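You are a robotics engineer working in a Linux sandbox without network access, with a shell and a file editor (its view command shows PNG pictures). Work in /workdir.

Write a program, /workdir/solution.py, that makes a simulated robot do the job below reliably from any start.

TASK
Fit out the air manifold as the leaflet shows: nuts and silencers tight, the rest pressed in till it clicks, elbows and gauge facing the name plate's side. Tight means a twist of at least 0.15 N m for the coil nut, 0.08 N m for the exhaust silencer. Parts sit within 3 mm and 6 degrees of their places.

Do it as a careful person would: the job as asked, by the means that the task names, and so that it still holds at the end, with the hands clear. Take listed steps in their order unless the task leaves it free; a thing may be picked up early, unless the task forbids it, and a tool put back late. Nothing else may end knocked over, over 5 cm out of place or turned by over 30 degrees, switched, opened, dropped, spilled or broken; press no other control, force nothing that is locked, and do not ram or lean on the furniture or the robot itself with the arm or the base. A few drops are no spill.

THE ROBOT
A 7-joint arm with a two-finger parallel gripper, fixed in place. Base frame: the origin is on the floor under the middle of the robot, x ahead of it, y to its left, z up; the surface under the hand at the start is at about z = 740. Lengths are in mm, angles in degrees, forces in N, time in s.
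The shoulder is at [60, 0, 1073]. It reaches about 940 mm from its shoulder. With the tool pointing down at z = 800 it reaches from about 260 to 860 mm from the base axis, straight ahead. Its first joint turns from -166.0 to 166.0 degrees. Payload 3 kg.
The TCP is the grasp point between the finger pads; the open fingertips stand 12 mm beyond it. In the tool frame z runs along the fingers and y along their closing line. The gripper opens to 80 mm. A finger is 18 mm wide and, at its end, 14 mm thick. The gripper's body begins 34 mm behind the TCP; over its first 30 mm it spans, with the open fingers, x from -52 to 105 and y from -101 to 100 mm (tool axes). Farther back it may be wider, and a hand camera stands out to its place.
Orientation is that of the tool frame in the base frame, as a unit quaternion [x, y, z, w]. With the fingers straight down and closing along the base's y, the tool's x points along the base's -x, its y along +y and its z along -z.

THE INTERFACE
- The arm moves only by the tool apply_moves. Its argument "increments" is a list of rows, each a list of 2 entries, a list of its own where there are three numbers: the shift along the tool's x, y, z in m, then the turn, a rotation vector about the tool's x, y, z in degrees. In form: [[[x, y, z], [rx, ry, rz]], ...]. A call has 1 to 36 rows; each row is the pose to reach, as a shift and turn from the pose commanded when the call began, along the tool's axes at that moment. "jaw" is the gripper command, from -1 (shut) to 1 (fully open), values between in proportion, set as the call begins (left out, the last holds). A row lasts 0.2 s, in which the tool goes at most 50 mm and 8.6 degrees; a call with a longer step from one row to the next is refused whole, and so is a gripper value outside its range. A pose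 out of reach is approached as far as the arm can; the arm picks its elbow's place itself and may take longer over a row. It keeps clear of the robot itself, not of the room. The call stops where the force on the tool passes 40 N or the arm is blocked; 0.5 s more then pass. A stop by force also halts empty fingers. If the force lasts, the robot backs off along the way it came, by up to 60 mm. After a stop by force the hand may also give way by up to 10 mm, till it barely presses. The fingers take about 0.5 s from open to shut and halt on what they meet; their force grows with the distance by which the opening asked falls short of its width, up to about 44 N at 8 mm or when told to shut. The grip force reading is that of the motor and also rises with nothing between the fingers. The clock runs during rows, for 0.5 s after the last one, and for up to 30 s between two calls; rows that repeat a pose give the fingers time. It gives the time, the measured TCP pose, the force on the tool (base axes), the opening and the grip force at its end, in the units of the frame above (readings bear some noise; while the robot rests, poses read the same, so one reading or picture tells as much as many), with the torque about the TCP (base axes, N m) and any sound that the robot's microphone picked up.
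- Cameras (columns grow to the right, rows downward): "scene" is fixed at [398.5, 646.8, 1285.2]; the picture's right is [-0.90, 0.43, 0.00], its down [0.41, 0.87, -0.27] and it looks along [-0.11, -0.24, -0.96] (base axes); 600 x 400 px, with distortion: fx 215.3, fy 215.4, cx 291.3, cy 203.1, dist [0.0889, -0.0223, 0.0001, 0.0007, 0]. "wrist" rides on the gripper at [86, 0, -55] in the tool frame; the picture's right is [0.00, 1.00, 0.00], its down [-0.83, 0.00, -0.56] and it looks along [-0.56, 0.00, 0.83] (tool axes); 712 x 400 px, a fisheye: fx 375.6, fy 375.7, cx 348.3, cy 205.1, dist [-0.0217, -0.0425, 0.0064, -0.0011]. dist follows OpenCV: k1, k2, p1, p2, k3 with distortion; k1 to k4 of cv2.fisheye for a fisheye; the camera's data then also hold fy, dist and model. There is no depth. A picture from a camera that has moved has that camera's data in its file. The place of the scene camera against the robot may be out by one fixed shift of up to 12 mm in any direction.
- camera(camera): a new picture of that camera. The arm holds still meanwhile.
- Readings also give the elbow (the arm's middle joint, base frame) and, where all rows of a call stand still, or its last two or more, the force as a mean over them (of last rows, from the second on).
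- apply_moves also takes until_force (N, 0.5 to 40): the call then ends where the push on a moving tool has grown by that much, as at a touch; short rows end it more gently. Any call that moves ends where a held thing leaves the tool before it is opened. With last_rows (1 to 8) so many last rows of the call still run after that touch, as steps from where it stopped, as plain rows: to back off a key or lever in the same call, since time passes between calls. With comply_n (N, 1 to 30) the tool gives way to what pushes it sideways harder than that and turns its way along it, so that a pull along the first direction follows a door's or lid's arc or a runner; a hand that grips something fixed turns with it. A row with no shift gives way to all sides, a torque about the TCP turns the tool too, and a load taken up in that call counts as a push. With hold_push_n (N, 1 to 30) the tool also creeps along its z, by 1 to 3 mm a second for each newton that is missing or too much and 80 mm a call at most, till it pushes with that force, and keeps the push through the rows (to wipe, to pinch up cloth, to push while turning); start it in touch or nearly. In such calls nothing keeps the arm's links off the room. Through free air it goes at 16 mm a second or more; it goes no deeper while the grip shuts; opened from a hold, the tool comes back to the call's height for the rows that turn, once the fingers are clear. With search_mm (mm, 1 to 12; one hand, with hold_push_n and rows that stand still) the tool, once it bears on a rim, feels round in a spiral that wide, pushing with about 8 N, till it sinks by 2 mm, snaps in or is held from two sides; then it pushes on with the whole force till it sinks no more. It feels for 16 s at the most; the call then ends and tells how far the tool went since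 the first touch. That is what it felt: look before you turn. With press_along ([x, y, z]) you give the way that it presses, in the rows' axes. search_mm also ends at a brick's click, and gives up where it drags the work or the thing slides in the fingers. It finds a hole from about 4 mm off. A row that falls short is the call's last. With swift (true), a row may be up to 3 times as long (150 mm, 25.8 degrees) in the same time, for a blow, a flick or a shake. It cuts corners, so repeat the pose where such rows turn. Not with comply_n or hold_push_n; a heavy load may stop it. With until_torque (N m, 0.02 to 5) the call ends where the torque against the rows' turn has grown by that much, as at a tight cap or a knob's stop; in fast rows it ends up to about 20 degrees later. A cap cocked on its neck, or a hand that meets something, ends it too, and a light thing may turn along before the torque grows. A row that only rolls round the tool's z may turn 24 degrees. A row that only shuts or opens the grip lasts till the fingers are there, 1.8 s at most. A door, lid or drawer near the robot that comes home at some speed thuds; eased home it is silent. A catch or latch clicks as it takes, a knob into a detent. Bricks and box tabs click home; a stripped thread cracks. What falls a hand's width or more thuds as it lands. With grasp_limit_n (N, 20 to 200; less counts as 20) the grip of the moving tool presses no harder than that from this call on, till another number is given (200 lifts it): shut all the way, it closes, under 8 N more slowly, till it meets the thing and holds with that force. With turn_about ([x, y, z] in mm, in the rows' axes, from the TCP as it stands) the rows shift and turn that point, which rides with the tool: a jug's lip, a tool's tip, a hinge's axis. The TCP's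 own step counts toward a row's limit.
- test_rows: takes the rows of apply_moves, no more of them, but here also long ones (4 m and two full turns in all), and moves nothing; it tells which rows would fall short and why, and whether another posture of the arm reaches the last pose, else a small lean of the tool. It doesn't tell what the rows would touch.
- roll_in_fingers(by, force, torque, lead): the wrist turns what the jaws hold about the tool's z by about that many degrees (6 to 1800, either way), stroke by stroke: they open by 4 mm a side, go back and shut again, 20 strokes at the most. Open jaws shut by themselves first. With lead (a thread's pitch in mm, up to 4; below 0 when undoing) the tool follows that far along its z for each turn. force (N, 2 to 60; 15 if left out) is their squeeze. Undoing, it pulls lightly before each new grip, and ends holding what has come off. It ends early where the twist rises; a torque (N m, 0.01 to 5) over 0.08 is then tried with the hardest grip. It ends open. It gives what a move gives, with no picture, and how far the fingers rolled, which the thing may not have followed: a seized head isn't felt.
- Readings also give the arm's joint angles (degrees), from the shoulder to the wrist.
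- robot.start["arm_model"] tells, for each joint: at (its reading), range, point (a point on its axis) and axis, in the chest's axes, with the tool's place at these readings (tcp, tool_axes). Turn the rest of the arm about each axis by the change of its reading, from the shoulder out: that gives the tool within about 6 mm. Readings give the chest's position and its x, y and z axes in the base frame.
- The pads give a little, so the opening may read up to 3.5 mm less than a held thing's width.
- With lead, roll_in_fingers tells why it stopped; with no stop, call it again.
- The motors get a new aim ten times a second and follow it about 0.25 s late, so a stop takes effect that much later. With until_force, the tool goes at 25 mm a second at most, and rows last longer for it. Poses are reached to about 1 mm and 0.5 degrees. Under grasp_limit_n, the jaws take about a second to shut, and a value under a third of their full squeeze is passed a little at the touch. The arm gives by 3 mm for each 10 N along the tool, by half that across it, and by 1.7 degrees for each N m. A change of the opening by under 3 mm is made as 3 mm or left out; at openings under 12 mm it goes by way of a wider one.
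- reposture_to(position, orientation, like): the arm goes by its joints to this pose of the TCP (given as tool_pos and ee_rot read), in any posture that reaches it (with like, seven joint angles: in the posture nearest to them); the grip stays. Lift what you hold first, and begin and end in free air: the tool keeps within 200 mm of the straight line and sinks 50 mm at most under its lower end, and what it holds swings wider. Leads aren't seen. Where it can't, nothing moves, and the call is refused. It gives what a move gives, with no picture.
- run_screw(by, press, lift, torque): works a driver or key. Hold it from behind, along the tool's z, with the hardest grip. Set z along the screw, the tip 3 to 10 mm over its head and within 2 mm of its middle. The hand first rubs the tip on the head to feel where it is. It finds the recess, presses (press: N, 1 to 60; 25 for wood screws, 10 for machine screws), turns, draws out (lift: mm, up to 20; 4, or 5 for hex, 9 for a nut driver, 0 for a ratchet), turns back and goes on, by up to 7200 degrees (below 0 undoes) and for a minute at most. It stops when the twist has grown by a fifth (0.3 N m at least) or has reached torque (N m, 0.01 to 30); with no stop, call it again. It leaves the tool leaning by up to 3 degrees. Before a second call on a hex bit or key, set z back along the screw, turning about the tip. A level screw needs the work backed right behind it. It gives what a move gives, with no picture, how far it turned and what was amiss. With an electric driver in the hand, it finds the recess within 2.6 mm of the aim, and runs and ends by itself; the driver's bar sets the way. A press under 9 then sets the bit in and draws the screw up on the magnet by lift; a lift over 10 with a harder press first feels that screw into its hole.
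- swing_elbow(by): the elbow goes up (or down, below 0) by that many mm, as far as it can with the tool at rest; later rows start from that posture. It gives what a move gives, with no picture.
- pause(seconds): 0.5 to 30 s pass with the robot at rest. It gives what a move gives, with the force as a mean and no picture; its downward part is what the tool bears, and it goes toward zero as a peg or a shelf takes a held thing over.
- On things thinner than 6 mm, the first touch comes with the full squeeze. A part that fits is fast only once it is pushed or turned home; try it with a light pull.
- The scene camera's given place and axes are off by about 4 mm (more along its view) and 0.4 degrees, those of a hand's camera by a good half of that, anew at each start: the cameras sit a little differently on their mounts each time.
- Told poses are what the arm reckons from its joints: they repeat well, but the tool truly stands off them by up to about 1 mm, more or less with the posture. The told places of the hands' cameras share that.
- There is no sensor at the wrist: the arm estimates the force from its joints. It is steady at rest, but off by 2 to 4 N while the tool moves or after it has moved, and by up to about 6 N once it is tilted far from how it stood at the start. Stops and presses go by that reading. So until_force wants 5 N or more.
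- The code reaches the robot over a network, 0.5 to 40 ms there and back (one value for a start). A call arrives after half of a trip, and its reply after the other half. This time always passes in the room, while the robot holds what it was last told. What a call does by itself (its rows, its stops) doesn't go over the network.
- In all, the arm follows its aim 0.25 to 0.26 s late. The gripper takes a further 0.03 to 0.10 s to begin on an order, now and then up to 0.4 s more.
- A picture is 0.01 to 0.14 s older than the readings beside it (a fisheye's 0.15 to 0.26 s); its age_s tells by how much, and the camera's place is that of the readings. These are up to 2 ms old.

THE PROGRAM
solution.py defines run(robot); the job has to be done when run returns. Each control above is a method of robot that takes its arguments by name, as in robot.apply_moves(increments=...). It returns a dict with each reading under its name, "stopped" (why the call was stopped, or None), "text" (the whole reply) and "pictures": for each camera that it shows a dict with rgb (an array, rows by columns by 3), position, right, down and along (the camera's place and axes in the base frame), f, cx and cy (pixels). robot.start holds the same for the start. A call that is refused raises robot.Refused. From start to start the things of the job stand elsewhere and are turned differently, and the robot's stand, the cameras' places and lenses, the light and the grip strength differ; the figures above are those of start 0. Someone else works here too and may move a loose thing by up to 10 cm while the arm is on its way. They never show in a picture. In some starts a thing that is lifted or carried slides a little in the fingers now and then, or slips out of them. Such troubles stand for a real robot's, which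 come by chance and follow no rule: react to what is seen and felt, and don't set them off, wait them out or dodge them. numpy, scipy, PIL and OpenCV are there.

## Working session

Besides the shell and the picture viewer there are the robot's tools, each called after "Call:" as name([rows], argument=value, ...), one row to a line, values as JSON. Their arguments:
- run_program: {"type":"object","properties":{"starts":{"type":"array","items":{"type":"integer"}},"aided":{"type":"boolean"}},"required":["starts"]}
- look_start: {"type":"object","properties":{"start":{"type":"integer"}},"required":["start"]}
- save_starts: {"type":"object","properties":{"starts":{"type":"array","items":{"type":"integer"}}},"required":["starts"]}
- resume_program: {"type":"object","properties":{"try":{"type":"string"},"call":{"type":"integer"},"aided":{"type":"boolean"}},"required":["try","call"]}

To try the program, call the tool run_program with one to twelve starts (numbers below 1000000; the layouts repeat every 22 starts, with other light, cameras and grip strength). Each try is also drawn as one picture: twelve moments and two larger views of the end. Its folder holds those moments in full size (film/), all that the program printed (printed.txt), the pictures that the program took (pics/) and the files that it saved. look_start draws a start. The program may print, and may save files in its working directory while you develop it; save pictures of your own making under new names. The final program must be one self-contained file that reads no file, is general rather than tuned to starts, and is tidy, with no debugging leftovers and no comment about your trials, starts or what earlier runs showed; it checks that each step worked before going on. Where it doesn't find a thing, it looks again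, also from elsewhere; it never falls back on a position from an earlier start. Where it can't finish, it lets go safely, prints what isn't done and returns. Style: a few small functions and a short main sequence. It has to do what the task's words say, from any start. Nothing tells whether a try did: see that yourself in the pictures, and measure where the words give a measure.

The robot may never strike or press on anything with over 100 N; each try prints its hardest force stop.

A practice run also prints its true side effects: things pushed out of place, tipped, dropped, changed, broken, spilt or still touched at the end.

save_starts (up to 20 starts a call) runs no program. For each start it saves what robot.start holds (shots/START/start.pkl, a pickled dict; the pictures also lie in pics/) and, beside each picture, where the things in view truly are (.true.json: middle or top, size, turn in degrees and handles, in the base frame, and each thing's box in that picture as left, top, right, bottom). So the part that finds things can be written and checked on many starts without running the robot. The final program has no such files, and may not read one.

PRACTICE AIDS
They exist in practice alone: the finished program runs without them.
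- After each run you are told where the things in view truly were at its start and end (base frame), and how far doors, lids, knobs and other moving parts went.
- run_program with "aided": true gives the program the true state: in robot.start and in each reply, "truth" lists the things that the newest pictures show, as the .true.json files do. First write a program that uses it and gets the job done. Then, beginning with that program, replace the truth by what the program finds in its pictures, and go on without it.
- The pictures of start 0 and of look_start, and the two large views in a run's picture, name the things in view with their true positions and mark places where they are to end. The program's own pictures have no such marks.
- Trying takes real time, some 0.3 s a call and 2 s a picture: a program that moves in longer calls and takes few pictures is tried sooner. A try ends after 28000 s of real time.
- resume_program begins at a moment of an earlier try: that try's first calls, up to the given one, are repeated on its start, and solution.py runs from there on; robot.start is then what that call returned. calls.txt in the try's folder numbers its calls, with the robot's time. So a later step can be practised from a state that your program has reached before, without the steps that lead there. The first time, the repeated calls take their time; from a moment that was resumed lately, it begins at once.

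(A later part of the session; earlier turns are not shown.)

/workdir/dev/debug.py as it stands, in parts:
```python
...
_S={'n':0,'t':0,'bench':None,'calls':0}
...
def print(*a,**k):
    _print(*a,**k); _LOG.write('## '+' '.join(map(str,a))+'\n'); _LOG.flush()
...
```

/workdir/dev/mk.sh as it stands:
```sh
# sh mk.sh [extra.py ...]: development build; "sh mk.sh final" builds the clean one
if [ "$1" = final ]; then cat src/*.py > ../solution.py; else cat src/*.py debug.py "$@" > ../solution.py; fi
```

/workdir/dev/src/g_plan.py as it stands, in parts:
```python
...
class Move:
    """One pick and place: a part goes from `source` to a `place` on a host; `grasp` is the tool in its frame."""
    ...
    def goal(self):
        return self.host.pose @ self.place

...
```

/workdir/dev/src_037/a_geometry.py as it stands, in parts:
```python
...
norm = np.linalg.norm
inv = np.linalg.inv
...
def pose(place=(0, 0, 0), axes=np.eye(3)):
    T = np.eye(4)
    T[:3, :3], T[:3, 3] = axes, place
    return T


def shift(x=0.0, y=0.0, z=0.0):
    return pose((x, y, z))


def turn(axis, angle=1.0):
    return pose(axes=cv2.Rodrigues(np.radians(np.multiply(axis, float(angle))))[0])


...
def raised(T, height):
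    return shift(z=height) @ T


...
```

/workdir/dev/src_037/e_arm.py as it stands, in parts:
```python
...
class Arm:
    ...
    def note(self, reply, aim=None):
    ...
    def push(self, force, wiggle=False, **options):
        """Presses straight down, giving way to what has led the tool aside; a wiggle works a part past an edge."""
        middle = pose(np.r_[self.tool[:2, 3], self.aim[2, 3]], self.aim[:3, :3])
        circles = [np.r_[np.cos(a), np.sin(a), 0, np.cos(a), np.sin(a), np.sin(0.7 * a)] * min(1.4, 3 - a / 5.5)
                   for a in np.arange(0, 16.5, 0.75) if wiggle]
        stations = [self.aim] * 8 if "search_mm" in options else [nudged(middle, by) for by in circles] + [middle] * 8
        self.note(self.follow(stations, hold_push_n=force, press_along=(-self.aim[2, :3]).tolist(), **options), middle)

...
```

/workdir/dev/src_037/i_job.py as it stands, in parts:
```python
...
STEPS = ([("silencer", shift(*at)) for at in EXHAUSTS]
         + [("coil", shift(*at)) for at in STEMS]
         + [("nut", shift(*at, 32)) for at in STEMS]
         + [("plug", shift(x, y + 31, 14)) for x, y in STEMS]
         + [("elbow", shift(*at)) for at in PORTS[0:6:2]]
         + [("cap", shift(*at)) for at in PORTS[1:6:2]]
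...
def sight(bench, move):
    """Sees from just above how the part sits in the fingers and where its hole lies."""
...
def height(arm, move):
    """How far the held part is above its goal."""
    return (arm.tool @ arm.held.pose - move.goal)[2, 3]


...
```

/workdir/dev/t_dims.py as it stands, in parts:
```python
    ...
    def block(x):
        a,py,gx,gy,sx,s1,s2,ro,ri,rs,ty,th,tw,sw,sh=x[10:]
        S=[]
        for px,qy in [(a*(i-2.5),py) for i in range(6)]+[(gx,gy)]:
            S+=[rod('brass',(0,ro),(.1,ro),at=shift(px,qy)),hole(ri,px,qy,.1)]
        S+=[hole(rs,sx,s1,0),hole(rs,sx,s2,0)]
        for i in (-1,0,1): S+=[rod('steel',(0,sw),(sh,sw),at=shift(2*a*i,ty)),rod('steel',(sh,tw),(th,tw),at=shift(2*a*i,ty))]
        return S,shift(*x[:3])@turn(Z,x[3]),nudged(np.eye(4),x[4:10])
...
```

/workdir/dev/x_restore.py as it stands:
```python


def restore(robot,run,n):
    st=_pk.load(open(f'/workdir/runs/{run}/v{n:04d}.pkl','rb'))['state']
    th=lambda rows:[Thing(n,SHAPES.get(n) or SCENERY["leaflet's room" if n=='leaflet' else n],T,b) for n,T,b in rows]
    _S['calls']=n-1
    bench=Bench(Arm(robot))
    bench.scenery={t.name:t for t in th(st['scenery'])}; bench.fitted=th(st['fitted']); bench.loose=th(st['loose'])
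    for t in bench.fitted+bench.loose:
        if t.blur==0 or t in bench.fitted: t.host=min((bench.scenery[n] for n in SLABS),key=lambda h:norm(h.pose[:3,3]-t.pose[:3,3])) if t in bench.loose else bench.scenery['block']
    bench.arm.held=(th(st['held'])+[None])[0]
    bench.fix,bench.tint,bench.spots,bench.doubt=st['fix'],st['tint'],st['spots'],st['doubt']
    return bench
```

```bash
cd /workdir/dev && grep -m1 -B14 "screw_tight" ../runs/037_start133/log.txt | grep "picture\|MOVE" | cut -c1-100; cat > x_thread.py <<'E'


def run(robot):
    bench=restore(robot,'037_start133',111); arm=bench.arm; block=bench.scenery['block']
    seat=min((s for k,s in STEPS[:2]),key=lambda s:norm((block.pose@s-arm.tool)[:2,3]))
    T=arm.tool@arm.held.pose
    place=min((seat@turn(Z,a) for a in range(360)),key=lambda s:norm(block.pose@s-T))
    move=Move(0,arm.held,T,inv(arm.held.pose),15,block,place)
    sight(bench,move); tool=move.goal@inv(arm.held.pose)
    for way in ({}, {'wiggle':True}, {'search_mm':3}):
        for off in ((0,0),(0.8,0),(-0.8,0),(0,1.3),(0,-1.3),(1.8,0),(-1.8,0),(0,2.5)):
            G=shift(*off)@tool
            arm.move(raised(G,10),still=1); arm.move(raised(G,-2),step=3,until_force=6); h0=height(arm,move); t=_S['t']
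            arm.push(8,**way); t=_S['t']-t
            r=arm.note(robot.pause(seconds=0.5),arm.aim); h1=height(arm,move); at=(arm.tool-tool)[:2,3]
            ok=arm.move(raised(arm.aim,8),step=2,until_force=8)
            print(way,off,'touch %.1f pushed %.1f'%(h0,h1),at,r['force'],'t %.0f'%t,'free' if ok else 'HELD','gap',arm.gap)
            if height(arm,move)<8: print('stuck'); return
E
sh mk.sh x_restore.py x_thread.py
```

```text
110 t222.5 _picture<look<sight [557.2, 433.6, 814.9] F[0.1, -0.5, -0.1] gap 13.9 q7 -119 
## picture 111 sight
```

Call:
resume_program(try="037_start133", call=110)

```text
start 133: the program ran to its end; ended at 230 s after 7 calls; force stops 0; side effects: air silencer1 is still touched; picture: runs/038_start133/film.png
truly, at the start (base frame, mm): manifold block middle [491.0, 532.0, 777.0], turned -67.0 degrees; solenoid coil middle [621.0, 149.0, 756.0], turned 32.0 degrees; solenoid coil middle [401.0, 358.0, 756.0], turned 106.0 degrees; solenoid coil middle [454.0, 269.0, 756.0], turned 174.0 degrees; coil nut middle [582.0, 51.0, 746.0], turned 160.0 degrees; coil plug middle [665.0, 279.0, 753.0], turned -60.0 degrees; elbow fitting middle [289.0, 538.0, 747.0], turned 35.0 degrees; blanking cap middle [366.0, 712.0, 747.0], turned -44.0 degrees; coil nut middle [379.0, 426.0, 746.0], turned 48.0 degrees; coil plug middle [732.0, 115.0, 753.0], turned -116.0 degrees; elbow fitting middle [348.0, 750.0, 747.0], turned -50.0 degrees; blanking cap middle [171.0, 443.0, 747.0], turned -53.0 degrees; coil nut middle [543.0, 187.0, 746.0], turned 99.0 degrees; coil plug middle [605.0, 336.0, 753.0], turned 39.0 degrees; elbow fitting middle [240.0, 468.0, 747.0], turned 105.0 degrees; blanking cap middle [126.0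, 637.0, 747.0], turned -85.0 degrees
truly, at the end (base frame, mm): manifold block middle [490.0, 532.0, 777.0], turned -67.0 degrees; solenoid coil middle [621.0, 149.0, 756.0], turned 32.0 degrees; solenoid coil middle [401.0, 358.0, 756.0], turned 106.0 degrees; solenoid coil middle [454.0, 269.0, 756.0], turned 174.0 degrees; coil nut middle [582.0, 51.0, 746.0], turned 160.0 degrees; coil plug middle [665.0, 279.0, 753.0], turned -60.0 degrees; elbow fitting middle [289.0, 538.0, 747.0], turned 35.0 degrees; blanking cap middle [366.0, 712.0, 747.0], turned -44.0 degrees; coil nut middle [379.0, 426.0, 746.0], turned 48.0 degrees; coil plug middle [732.0, 115.0, 753.0], turned -116.0 degrees; elbow fitting middle [348.0, 750.0, 747.0], turned -50.0 degrees; coil nut middle [543.0, 187.0, 746.0], turned 99.0 degrees; coil plug middle [605.0, 336.0, 753.0], turned 39.0 degrees; elbow fitting middle [240.0, 468.0, 747.0], turned 105.0 degrees; pressure gauge middle [323.0, 447.0, 750.0], turned 137.0 degrees; exhaust silencer middle [557.0, 433.0, 789.0], turned 1.0 degrees
{} (0, 0) touch 3.8 pushed 3.8 [-0.4  0.2] [-1.4, -3.4, 8.9] t 2 HELD gap 13.8
stuck
```

```bash
cd /workdir/dev && python3 - <<'E'
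s=open('x_thread.py').read()
s=s[:s.index('    for way in')]+'''    def tug():
        z=arm.tool[2,3]; arm.move(raised(arm.tool,3),step=1.5,still=1); r=arm.note(robot.pause(seconds=0.5),arm.aim)
        return round(arm.tool[2,3]-z,1),r['force']
    for way in (None, {'wiggle':True}, {'search_mm':3}):
        for off in ((3,0),(0,2.4),(-1.8,0),(1.8,0),(0,1.3),(0,-1.3),(0.8,0),(-0.8,0)):
            G=shift(*off)@tool
            arm.move(raised(G,10),still=1); arm.move(raised(G,-2),step=3,until_force=6); h0=height(arm,move); t=_S['t']
            if way: arm.push(8,**way)
            t=_S['t']-t; h1=height(arm,move); at=(arm.tool-tool)[:2,3]
            print(way,off,'touch %.1f pushed %.1f'%(h0,h1),at,'t %.0f'%t,'tug',tug())
            for k in range(4):
                if arm.move(raised(arm.tool,6),step=2,until_force=6): break
                arm.move(raised(arm.tool,2)@turn(Z,-20))
            else: print('stuck'); return
            print('   unscrewed',k)
'''
open('x_thread.py','w').write(s)
E
sh mk.sh x_restore.py x_thread.py
```

```text
(no output)
```

Call:
resume_program(try="037_start133", call=110)

```text
start 133: the program ran to its end; ended at 511 s after 152 calls; force stops 0; side effects: air silencer1 is still touched; picture: runs/039_start133/film.png
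truly, at the start (base frame, mm): manifold block middle [491.0, 532.0, 777.0], turned -67.0 degrees; solenoid coil middle [621.0, 149.0, 756.0], turned 32.0 degrees; solenoid coil middle [401.0, 358.0, 756.0], turned 106.0 degrees; solenoid coil middle [454.0, 269.0, 756.0], turned 174.0 degrees; coil nut middle [582.0, 51.0, 746.0], turned 160.0 degrees; coil plug middle [665.0, 279.0, 753.0], turned -60.0 degrees; elbow fitting middle [289.0, 538.0, 747.0], turned 35.0 degrees; blanking cap middle [366.0, 712.0, 747.0], turned -44.0 degrees; coil nut middle [379.0, 426.0, 746.0], turned 48.0 degrees; coil plug middle [732.0, 115.0, 753.0], turned -116.0 degrees; elbow fitting middle [348.0, 750.0, 747.0], turned -50.0 degrees; blanking cap middle [171.0, 443.0, 747.0], turned -53.0 degrees; coil nut middle [543.0, 187.0, 746.0], turned 99.0 degrees; coil plug middle [605.0, 336.0, 753.0], turned 39.0 degrees; elbow fitting middle [240.0, 468.0, 747.0], turned 105.0 degrees; blanking cap middle [126.0, 637.0, 747.0], turned -85.0 degrees
truly, at the end (base frame, mm): manifold block middle [491.0, 531.0, 777.0], turned -68.0 degrees; solenoid coil middle [621.0, 149.0, 756.0], turned 32.0 degrees; solenoid coil middle [401.0, 358.0, 756.0], turned 106.0 degrees; solenoid coil middle [454.0, 269.0, 756.0], turned 174.0 degrees; coil nut middle [582.0, 51.0, 746.0], turned 160.0 degrees; coil plug middle [665.0, 279.0, 753.0], turned -60.0 degrees; elbow fitting middle [289.0, 538.0, 747.0], turned 35.0 degrees; blanking cap middle [366.0, 712.0, 747.0], turned -44.0 degrees; coil nut middle [379.0, 426.0, 746.0], turned 48.0 degrees; coil plug middle [732.0, 115.0, 753.0], turned -116.0 degrees; elbow fitting middle [348.0, 750.0, 747.0], turned -50.0 degrees; coil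 nut middle [543.0, 187.0, 746.0], turned 99.0 degrees; coil plug middle [605.0, 336.0, 753.0], turned 39.0 degrees; elbow fitting middle [240.0, 468.0, 747.0], turned 105.0 degrees; pressure gauge middle [323.0, 447.0, 750.0], turned 137.0 degrees; exhaust silencer middle [557.0, 431.0, 798.0], turned -32.0 degrees
8 pushed 5.8 [-1.7  1.1] t 0 tug (np.float64(3.1), [0.4, -0.2, 0.1])
   unscrewed 0
None (1.8, 0) touch 5.0 pushed 5.0 [1.6 0.6] t 0 tug (np.float64(3.2), [1.0, -0.5, 0.6])
   unscrewed 0
None (0, 1.3) touch 5.8 pushed 5.8 [0.1 0.8] t 0 tug (np.float64(3.5), [0.1, -0.7, -0.5])
   unscrewed 0
None (0, -1.3) touch 6.2 pushed 6.2 [ 0.  -1.3] t 0 tug (np.float64(3.5), [-0.1, -1.1, 1.3])
   unscrewed 0
None (0.8, 0) touch 6.0 pushed 6.0 [0.8 0.8] t 0 tug (np.float64(2.7), [0.9, -1.6, 1.6])
   unscrewed 0
None (-0.8, 0) touch 6.1 pushed 6.1 [-0.8 -0.9] t 0 tug (np.float64(3.2), [1.0, -0.5, -0.4])
   unscrewed 0
{'wiggle': True} (3, 0) touch 6.3 pushed 6.0 [3.3 0.5] t 6 tug (np.float64(0.1), [0.2, -2.0, 4.9])
   unscrewed 0
{'wiggle': True} (0, 2.4) touch 5.4 pushed 4.0 [0.4 1.2] t 6 tug (np.float64(0.0), [2.4, -2.1, 3.7])
   unscrewed 2
{'wiggle': True} (-1.8, 0) touch 4.8 pushed 3.6 [-0.8  1.5] t 6 tug (np.float64(0.0), [1.2, -1.8, 4.3])
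   unscrewed 1
{'wiggle': True} (1.8, 0) touch 5.9 pushed 5.3 [ 2.2 -0.1] t 6 tug (np.float64(0.0), [-0.7, -0.3, 4.8])
   unscrewed 0
{'wiggle': True} (0, 1.3) touch 4.3 pushed 3.6 [-0.3  1.3] t 6 tug (np.float64(0.0), [1.7, -1.3, 3.3])
   unscrewed 1
{'wiggle': True} (0, -1.3) touch 5.0 pushed 3.4 [0.6 0.8] t 6 tug (np.float64(0.0), [4.5, 2.2, 1.8])
   unscrewed 1
{'wiggle': True} (0.8, 0) touch 5.4 pushed 3.3 [ 2.2 -0.5] t 6 tug (np.float64(0.0), [4.3, 1.8, 0.8])
   unscrewed 1
{'wiggle': True} (-0.8, 0) touch 4.7 pushed 3.7 [-1.5 -0.9] t 6 tug (np.float64(0.0), [-0.7, -0.6, 3.6])
   unscrewed 1
{'search_mm': 3} (3, 0) touch 4.8 pushed 4.3 [-0.5 -1.2] t 7 tug (np.float64(2.7), [1.0, -0.2, 1.4])
   unscrewed 0
{'search_mm': 3} (0, 2.4) touch 5.5 pushed 4.4 [ 0.1 -0.7] t 7 tug (np.float64(2.2), [1.6, -0.7, 0.8])
   unscrewed 0
{'search_mm': 3} (-1.8, 0) touch 5.5 pushed 2.3 [-6.1  0.9] t 11 tug (np.float64(2.9), [1.6, 0.2, 0.9])
   unscrewed 0
{'search_mm': 3} (1.8, 0) touch 3.7 pushed 3.4 [-0.3  3.1] t 17 tug (np.float64(0.0), [0.3, -1.8, 3.8])
   unscrewed 0
{'search_mm': 3} (0, 1.3) touch 3.6 pushed 2.1 [-5.4  0.8] t 11 tug (np.float64(2.8), [0.4, -0.2, 0.7])
   unscrewed 0
{'search_mm': 3} (0, -1.3) touch 3.4 pushed 1.9 [-4.5  0.4] t 8 tug (np.float64(3.1), [-1.2, -1.7, 0.4])
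   unscrewed 0
{'search_mm': 3} (0.8, 0) touch 3.2 pushed 2.2 [-3.8  0.4] t 7 tug (np.float64(2.7), [0.7, -2.1, 0.4])
   unscrewed 0
{'search_mm': 3} (-0.8, 0) touch 3.3 pushed 2.3 [-4.3 -0.8] t 7 tug (np.float64(2.8), [0.0, -2.1, 0.7])
   unscrewed 0
```

```bash
cd /workdir/dev && cat src/i_job.py && cat src/e_arm.py
```

```text
# ---------------------------------------------------------------- choosing the next move

# The leaflet's steps: each part and its seat on the block.
STEPS = ([("silencer", shift(*at)) for at in EXHAUSTS]
         + [("coil", shift(*at)) for at in STEMS]
         + [("nut", shift(*at, 32)) for at in STEMS]
         + [("plug", shift(x, y + 31, 14)) for x, y in STEMS]
         + [("elbow", shift(*at)) for at in PORTS[0:6:2]]
         + [("cap", shift(*at)) for at in PORTS[1:6:2]]
         + [("gauge", shift(*PORTS[6]))])


def is_urgent(bench, part):
    """Whether a part lies on the block, or so near it that the hand will hardly get at it when its turn comes."""
    block, last = bench.scenery["block"], max(k for k, (kind, _) in enumerate(STEPS) if kind == part.name)
    offset = abs(carry(inv(block.pose), part.centre())[:2])
    if (offset < (134, 42)).all() or (offset > (220, 170)).any():
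        return offset[0] < 134 and offset[1] < 42
    earlier = [Thing(kind, SHAPES[kind], block.pose @ seat) for kind, seat in STEPS[:last]]
    room = Room([*bench.scenery.values(), *earlier])
    grips = ((posture(tool), width + PLAY) for tool, _, _, width in islice(skewed_grips(part), 650))
    return last > len(bench.fitted) and not any(q is not None and room.gaps(q, gap)[1:].min() > 8 for q, gap in grips)


def best_move(bench, kind, seat, whim):
    """The first move of the shortest route for any part of a kind; but what is or will be in the way goes first."""
    parts = [part for part in bench.loose if part.name == kind]
    urgent = [part for part in bench.loose if whim < 5 and is_urgent(bench, part)]
    near = [other for other in bench.loose if any(0 < norm(other.centre() - part.centre()) < 130 for part in parts)]
    planners = {part: Planner(part, seat, bench.room(part), bench.scenery, lambda: whim * bench.chance.random())
                for part in parts + urgent + near}
    for candidates, route in [*product([[part for part in urgent if part in parts]], ROUTES), (urgent, ASIDE),
                              *product([parts], ROUTES), (parts, ASIDE), (near, ASIDE)]:
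        moves = list(filter(None, (planners[part].first_move(part, route) for part in candidates)))
        if moves:
            return min(moves, key=lambda move: move.cost + min(move.part.blur, 600) / 30)
    return None


def next_move(bench, kind, seat, whim):
    """The best next move, planned on a close look at the part that it moves; `whim` lets chance into the choice."""
    for _ in range(8):
        if all(part.name != kind for part in bench.loose):
            bench.search(20)
        parts = [part for part in bench.loose if part.name == kind]
        move = best_move(bench, kind, bench.scenery["block"].pose @ seat, whim)
        doubtful = move.part if move else max(parts, key=attrgetter("blur"), default=None)
        if not doubtful or doubtful.blur <= SHARP:
            break
        bench.take_stock(bench.look_down_at(doubtful.centre()), doubtful)
        doubtful.blur = min(doubtful.blur, SHARP)
    if not move:
        raise Trouble(f"no {kind} can be brought to its seat" if parts else f"no {kind} was found")
    return move


# ---------------------------------------------------------------- handling the parts

# How far above its seat a part meets the rim of its hole, and where it comes to bear before it is made fast.
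ENTRY = {"silencer": (5, 4.3), "coil": (41, 0), "nut": (9, 7.5), "plug": (8, 6),
         "elbow": (14, 1.6), "cap": (14, 1.6), "gauge": (14, 1.6)}
PITCH = 1.2


def bearing(move):
    return ENTRY[move.part.name][1] if move.host.name == "block" else 0


def take(bench, move):
    """Checks from just above that the part still lies there, and grips it."""
    arm, part, planned = bench.arm, move.part, move.source @ move.grasp
    before, opening = part.pose, min(move.width + 40, 80)
    bench.travel(links(bench.room().open_above(posture(planned), planned[2, 3] + 35, opening))[1], opening)
    bench.take_stock(bench.look(), part)
    if part not in bench.loose:
        raise Trouble(f"the {part.name} does not lie as it did")
    source = part.pose @ inv(before) @ move.source
    tool = pose((source @ move.grasp)[:3, 3], planned[:3, :3])
    if part.name not in ROUND or abs(source[2, 2]) < 0.9:
        tool = nudged(tool, twist_between(move.source, source) * (0, 0, 0, 0, 0, 1))
    if not bench.room(part).admits(tool, move.width + PLAY):
        raise Trouble(f"there is no room to grip the {part.name}")
    arm.move(raised(tool, arm.aim[2, 3] - tool[2, 3]), jaw=(move.width + PLAY) / 40 - 1)
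    part.blur, part.host = np.inf, None
    if not arm.move(tool, step=5, until_force=7) and arm.tool[2, 3] > tool[2, 3] + 4:
        raise Trouble(f"the hand met something on its way to the {part.name}")
    arm.grip(0)
    if arm.gap < 5 or move.host.name != "table" and not -4 < arm.gap - move.width < 2:
        arm.grip(move.width + PLAY)
        raise Trouble(f"the {part.name} was not gripped as meant")
    bench.loose.remove(part)
    arm.held = part.at(inv(nudged(tool, twist_between(tool, arm.tool) * (1, 1, 1, 0, 0, 0))) @ source)


# How a part may have shifted in the fingers: how far it slid, how freely it turned, and how unlikely that is.
SHIFTS = ((0, 0.3, 0), (0, 3, 0.08), (4, 3, 0.22), (-4, 3, 0.22), (8, 3, 0.32))


def sight(bench, move):
    """Sees from just above how the part sits in the fingers and where its hole lies."""
    view, host, held, fits = bench.look(), move.host, bench.arm.held, []
    end_on = unit(view.eye - view.tool[:3, 3])[2] > 0.9
    for slide, tilt, odds in SHIFTS[:1] if end_on else SHIFTS:
        T, agreement = fit([view], held.at(raised(view.tool @ held.pose, -slide)), bench.things(),
                           (1.5, 0.5, 1, 0.5, tilt, 0.5), (6, 4, 2, 2), view.tool[:3, :3])
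        fits.append((agreement - odds, agreement, T))
    _, agreement, T = max(fits, key=first)
    if agreement < 0.2:
        raise Trouble(f"the {held.name} does not sit in the fingers as meant")
    held.pose = inv(view.tool) @ T
    seen, agreement = fit([view], host.joined(bench.riders(host)), bench.things(host) + [held.at(T)],
                          (1.5, 1.5, 0.7, 0.05, 0.05, 0.4), (6, 4, 2, 2))
    if agreement < 0.2:
        host.blur = np.inf
        raise Trouble(f"the {host.name} is not where it was")
    bench.shift_fixture(host, seen)


def height(arm, move):
    """How far the held part is above its goal."""
    return (arm.tool @ arm.held.pose - move.goal)[2, 3]


def insert(bench, move):
    """Lowers the held part into its hole, feeling round for it if it bears on the rim."""
    arm, rim = bench.arm, ENTRY[move.part.name][0]
    bench.travel(raised(move.goal @ inv(arm.held.pose), rim + 10))
    sight(bench, move)
    tool = move.goal @ inv(arm.held.pose)
    if not bench.room().admits(raised(tool, 2), arm.gap):
        raise Trouble(f"there is no room to set the {move.part.name} in")
    arm.move(raised(tool, rim + 5), still=1)
    arm.heard = ""
    arm.move(raised(tool, -2 if move.host.name == "block" else 0), step=3, until_force=6)
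    wiggle, search = {"wiggle": True}, {"search_mm": 5}  # a search may drag a light rack along, so there it comes last
    for way in (search, wiggle, None) if move.host.name == "block" else (wiggle, search, None):
        if height(arm, move) < bearing(move) + 3.5:
            return
        if way is None:
            raise Trouble(f"the {move.part.name} did not go into its hole")
        arm.push(10, **way)
        if norm((arm.tool - tool)[:2, 3]) > 3:
            move.host.blur = np.inf


def press_home(arm, move):
    for force in (18, 22, 26, 30, 30, 30):
        if height(arm, move) > 3.5:
            arm.push(13, wiggle=True)
        arm.push(force)
        if "snap" in arm.heard or "click" in arm.heard:
            return
        if height(arm, move) < -8:
            break
    raise Trouble(f"the {move.part.name} did not click")


def screw_tight(arm, move):
    """Turns stroke by stroke till the twist is reached, with the hand following the part down its thread."""
    kind, seated = move.part.name, move.goal @ inv(arm.held.pose)
    seated = hand_pose(np.r_[move.goal[:2, 3], seated[2, 3]], heading(-seated[:3, 0]))
    arm.held = None
    for stroke in range(1, 60):
        reply = arm.note(arm.robot.roll_in_fingers(by=STROKE, force=45, lead=PITCH, torque=TWISTS[kind]))
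        if "rose to the torque" in reply["text"]:
            return
        if arm.gap < move.width:
            break
        arm.move(raised(seated, max(bearing(move) - stroke * STROKE / 360 * PITCH, 0)))
    raise Trouble(f"the {kind} did not take its thread")


def let_go(arm, width):
    """Opens the jaws a little and lifts the hand straight off."""
    arm.held = None
    if arm.gap < width + 3:
        arm.grip(width + RELEASE)
    arm.move(raised(arm.aim, 45), step=10)


def seat_part(bench, move):
    """Puts the held part on the block, makes it fast, and checks in a picture that it sits there."""
    arm, kind = bench.arm, move.part.name
    if norm((move.source - move.goal)[:2, 3]) > 4 or height(arm, move) > bearing(move) + 4:
        insert(bench, move)
    if kind in TWISTS:
        screw_tight(arm, move)
    elif kind != "coil":
        press_home(arm, move)
    let_go(arm, move.width)
    view, part = bench.look(), move.placed()
    T, agreement = fit([view], part, bench.things(), (0.5, 0.5, 3, 1, 1, 5), (6, 4, 2, 2))
    *_, high, _, _, turned = twist_between(move.goal, T)
    present = presence(view, part.at(T), bench.things())[0] + agreement >= 0.45
    if not present or high > 3 or kind not in ROUND and abs(turned) > 5:
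        raise Trouble(f"the {kind} is not in its seat")
    bench.fitted.append(part)


def stand_in_rack(bench, move):
    insert(bench, move)
    bench.loose.append(move.placed())
    let_go(bench.arm, move.width)


def lay_down(bench, tool):
    """Sets the held part on the table from a tool pose."""
    arm = bench.arm
    bench.travel(raised(tool, 15))
    arm.move(tool, step=3, until_force=6)
    bench.loose.append(arm.held.at(arm.tool @ arm.held.pose))
    let_go(arm, arm.gap)


def free_the_hand(bench):
    """Lays a part that is still held down where there is room."""
    arm = bench.arm
    if arm.held and arm.gap >= 4:
        room, part = bench.room(), arm.held.at(arm.tool @ arm.held.pose)
        spots = free_spots(room, bench.scenery["table"], part.centre())
        tools = [resting(part.name, -part.pose[2, :3], yaw, spot + drop * Z).pose @ inv(arm.held.pose)
                 for drop, spot, yaw in product((1, 8, 16, 30), spots, range(0, 360, 30))]
        lay_down(bench, min(tools, key=lambda T: room.cost(T, arm.gap + RELEASE) + T[2, 3] / 2 + bench.chance.random()))
    arm.held = None


def recover(bench, move, thorough):
    """Makes up for what went wrong in the last move, if anything: frees the hand and finds what has gone astray.

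    Gives the move anew if its part has stayed in the seat, where it only needs to be made fast."""
    free_the_hand(bench)
    tool, part = bench.arm.tool, None
    for name in SLABS:
        if bench.scenery[name].blur or move and thorough:
            bench.locate(name)
    if move and move.part.name in bench.missing():
        bench.suspect(tool[:3, 3])
        ends = move.placed().at(raised(move.goal, bearing(move) / 2)), replace(move.part, pose=move.source, blur=SHARP)
        part = next((end for end in ends if norm((tool - end.pose @ move.grasp)[:2, 3]) < 12), None)
    if part:
        bench.loose.append(part)
        bench.take_stock(bench.look_down_at(part.centre()), part)
    bench.search(6)
    return part in bench.loose and part.host is bench.scenery["block"] and replace(move, part=part, source=part.pose)


# ---------------------------------------------------------------- the job

def get_bearings(bench):
    for offset in (0, -13):
        try:
            return bench.survey(offset)
        except Trouble as trouble:
            print(f"Looking again: {trouble}.")
    raise Trouble("the bench could not be made out")


def fit_part(bench, kind, seat):
    """Brings a part of a kind to a seat, move by move, looking and planning anew after each move and each mishap."""
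    move, whim = None, 0
    while whim < 12:
        try:
            move = recover(bench, move, thorough=whim >= 2) or next_move(bench, kind, seat, whim)
            take(bench, move)
            if move.host.name == "block":
                return seat_part(bench, move)
            if move.host.name == "table":
                lay_down(bench, move.goal @ inv(bench.arm.held.pose))
            else:
                stand_in_rack(bench, move)
            move, whim = None, whim + 0.3
        except (Trouble, bench.arm.robot.Refused) as trouble:
            print(f"Trying again: {trouble}.")
            whim += 0.3 if isinstance(trouble, Slip) else 1
    raise Trouble(f"the {kind} could not be fitted")


def check_dial(bench):
    """Looks at that face of the fitted gauge which is turned to the robot."""
    gauge = bench.fitted[-1]
    across = gauge.pose[:3, 1] * np.sign(gauge.pose[:3, 1] @ (gauge.centre() - SHOULDER))
    if wrong_face(bench.look_down_at(gauge.centre() + 25 * Z, 190, heading(across), slant=44), gauge):
        raise Trouble("the gauge does not face the name plate's side")


def withdraw(bench):
    try:
        free_the_hand(bench)
    except (Trouble, bench.arm.robot.Refused) as trouble:
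        print(f"Letting go here: {trouble}.")
        let_go(bench.arm, bench.arm.gap)
    bench.arm.move(raised(bench.arm.aim, 80))


def run(robot):
    bench = Bench(Arm(robot))
    try:
        get_bearings(bench)
        for kind, seat in STEPS:
            fit_part(bench, kind, seat)
        check_dial(bench)
        print("The manifold is fitted out.")
    except (Trouble, robot.Refused) as trouble:
        left = ", ".join(kind for kind, _ in STEPS[len(bench.fitted):])
        print(f"Stopped: {trouble}. Still to be fitted: {left or 'nothing'}.")
    withdraw(bench)
# ---------------------------------------------------------------- the arm

SHOULDER = np.array([60.0, 0.0, 1073.0])
UPPER, FORE = np.array([82.5, 0.0, 316.0]), np.array([-82.5, 0.0, 384.0])
WRIST_OFFSET, TOOL_LENGTH = 88.0, 207.0
MAST, MAST_ROOM = np.array([-145.0, 185.0]), 135  # the mast on the robot's stand, and how far the forearm keeps off it
LIMITS = np.array([[-164, 164], [-99, 99], [-164, 164], [22, 174], [-164, 164], [-33, 179], [-209, 119]], float)


def links(q):
    """The poses of the forearm's end and of the tool at the joint angles q."""
    elbow = pose(SHOULDER) @ turn(Z, q[0]) @ turn(Y, q[1]) @ turn(Z, q[2]) @ pose(UPPER) @ turn(Y, q[3])
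    wrist = elbow @ pose(FORE) @ turn(Z, q[4])
    return wrist, wrist @ turn(Y, q[5]) @ shift(-WRIST_OFFSET) @ turn(Z, q[6]) @ shift(z=TOOL_LENGTH)


def spun(vectors, axis, angles):
    """Each row of vectors turned about the y (1) or z (2) axis by its own angle in radians."""
    i, j = (axis + 1) % 3, (axis + 2) % 3
    out, c, s = np.array(vectors), np.cos(angles), np.sin(angles)
    out[..., i], out[..., j] = c * vectors[..., i] - s * vectors[..., j], s * vectors[..., i] + c * vectors[..., j]
    return out


def postures(tool):
    """All sets of joint angles that put the tool there clear of the mast, one for each degree of the last joint."""
    q7 = np.radians(np.arange(*LIMITS[6]))
    axes = spun(np.repeat(tool[:3, None, :3], len(q7), 1), 2, q7)
    reach = tool[:3, 3] - TOOL_LENGTH * tool[:3, 2] - SHOULDER + WRIST_OFFSET * axes[..., 0].T
    bend = ((reach ** 2).sum(1) - UPPER @ UPPER - FORE @ FORE) / (2 * norm(UPPER) * norm(FORE))
    q4 = np.radians(angle_between(UPPER, FORE)) + np.arccos(np.clip(bend, -1, 1))
    in_forearm = spun(np.tile(UPPER, (len(q7), 1)), 1, -q4) + FORE
    in_wrist = np.einsum("ni,inj->nj", reach, axes)
    sine = -in_wrist[:, 1] / in_forearm[:, 0]
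    ok = np.tile(np.flatnonzero((abs(bend) < 1) & (abs(sine) < 1)), 2)
    q4, q7, q5 = q4[ok], q7[ok], np.arcsin(sine[ok])
    q5[len(ok) // 2:] = np.pi - q5[len(ok) // 2:]
    q6 = np.arctan2(in_forearm[ok, 0] * np.cos(q5), in_forearm[ok, 2]) - np.arctan2(in_wrist[ok, 0], in_wrist[ok, 2])
    R = spun(spun(spun(axes[:, ok], 1, q6), 2, q5), 1, q4)
    q = np.degrees([np.arctan2(R[1, :, 2], R[0, :, 2]), np.arccos(np.clip(R[2, :, 2], -1, 1)),
                    np.arctan2(R[2, :, 1], -R[2, :, 0]), q4, q5, q6, q7]).T
    forearm = SHOULDER + np.linspace((R @ UPPER).T, reach[ok], 7)
    q = q[norm(forearm[..., :2] - MAST, axis=2).min(0) > MAST_ROOM]
    q = np.vstack([q, q * (1, -1, 1, 1, 1, 1, 1) + (180, 0, 180, 0, 0, 0, 0)])
    q[:, :6] = wrapped(q[:, :6])
    return q[joint_room(q).min(1) > 3]


def joint_room(q):
    return np.minimum(q - LIMITS[:, 0], LIMITS[:, 1] - q)


def strain(q):
    """How awkward a posture is: near a joint's end, or with the elbow swung aside."""
    return 3 * np.exp(-joint_room(q) / 10).sum(-1) + (q[..., 2] / 40) ** 2 + (q[..., 4] / 120) ** 2


def posture(tool, near=None):
    """The easiest posture for a tool pose, or the one nearest to `near`; None if it is out of reach."""
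    q = postures(tool)
    q = q[abs(q[:, 2]) < 75]
    if not len(q):
        return None
    return q[np.argmin(strain(q) + (0 if near is None else (((q - near) / 15) ** 2).sum(1)))]


def hand_pose(place, azimuth, lean=0.0):
    """Fingers down with the camera looking towards `azimuth`; a positive lean lowers the camera."""
    return pose(place) @ turn(Z, azimuth) @ turn(Y, 180 - lean)


class Trouble(Exception):
    """A step that did not work out."""


class Slip(Trouble):
    """A part that has left the fingers."""


class Arm:
    """The robot's controls, in terms of poses. `tool` is the measured pose, `aim` the commanded one."""

    def __init__(self, robot):
        self.robot, self.heard = robot, ""
        self.held = None  # a part, with its pose in the tool's frame
        self.note(robot.start)

    def note(self, reply, aim=None):
        self.tool = pose(reply["tool_pos"], Rotation.from_quat(reply["ee_rot"]).as_matrix())
        followed = aim is not None and not reply.get("stopped") and norm(twist_between(aim, self.tool)) < 2.5
        self.aim = aim if followed else self.tool
        self.joints, self.gap = np.array(reply["joint angles"]), reply["finger_gap"]
        self.heard += "".join(line for line in reply.get("text", "").splitlines() if line.startswith("heard"))
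        if self.held and self.gap < 4:
            raise Slip(f"the {self.held.name} slipped out of the fingers")
        return reply

    def follow(self, stations, **options):
        """Goes through these poses, a row each."""
        rows = [twist_between(np.eye(4), inv(self.aim) @ T) for T in stations]
        return self.robot.apply_moves(increments=[[(r[:3] / 1000).tolist(), r[3:].tolist()] for r in rows], **options)

    def move(self, goal, step=30.0, still=0, **options):
        """Goes straight to a pose; tells whether it got there."""
        twist = twist_between(self.aim, goal)
        count = min(int(max(norm(twist[:3]) / step, norm(twist[3:]) / 8)) + 1, 36 - still)
        stations = [nudged(self.aim, twist * (k + 1) / count) for k in range(count)] + [goal] * still
        reply = self.note(self.follow(stations, **options), goal)
        return not reply["stopped"] and "out of reach" not in reply["text"]

    def swing(self, joints):
        """Goes to a posture by the joints, in stages that stay close to the even way there; tells whether it could."""
        count = int(abs((joints - self.joints) / (60, 60, 60, 60, 80, 80, 170)).max()) + 1
        return all(self.reposture(q) for q in np.linspace(self.joints, joints, count + 1)[1:])

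    def reposture(self, joints, splits=2):
        """One stage of a swing; if the robot finds no way, it is tried in halves."""
        T = links(joints)[1]
        try:
            reply = self.robot.reposture_to(position=T[:3, 3].tolist(), like=joints.tolist(),
                                            orientation=Rotation.from_matrix(T[:3, :3]).as_quat().tolist())
        except self.robot.Refused:
            return splits > 0 and all(self.reposture(q, splits - 1) for q in ((self.joints + joints) / 2, joints))
        if self.note(reply, T)["stopped"]:
            raise Trouble("the arm was stopped on its way")
        return True

    def grip(self, opening):
        self.move(self.aim, jaw=min(opening, 80) / 40 - 1)

    def push(self, force, wiggle=False, **options):
        """Presses straight down, giving way to what has led the tool aside; a wiggle works a part past an edge."""
        middle = pose(np.r_[self.tool[:2, 3], self.aim[2, 3]], self.aim[:3, :3])
        circles = [np.r_[np.cos(a), np.sin(a), 0, np.cos(a), np.sin(a), np.sin(0.7 * a)] * min(1.4, 3 - a / 5.5)
                   for a in np.arange(0, 16.5, 0.75) if wiggle]
        stations = [self.aim] * 8 if "search_mm" in options else [nudged(middle, by) for by in circles] + [middle] * 8
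        self.note(self.follow(stations, hold_push_n=force, press_along=(-self.aim[2, :3]).tolist(), **options), middle)

    def picture(self):
        self.note(self.robot.pause(seconds=0.5), self.aim)
        return self.robot.camera(camera="wrist")["pictures"]["wrist"]
```

```bash
cd /workdir/dev && cat mk.sh && wc -l src/*.py
```

```text
# sh mk.sh [extra.py ...]: development build; "sh mk.sh final" builds the clean one
if [ "$1" = final ]; then cat src/*.py > ../solution.py; else cat src/*.py debug.py "$@" > ../solution.py; fi
   70 src/a_geometry.py
  140 src/b_shapes.py
  284 src/c_view.py
   92 src/d_parts.py
  143 src/e_arm.py
   96 src/f_room.py
  158 src/g_plan.py
  195 src/h_bench.py
  306 src/i_job.py
 1484 total
```

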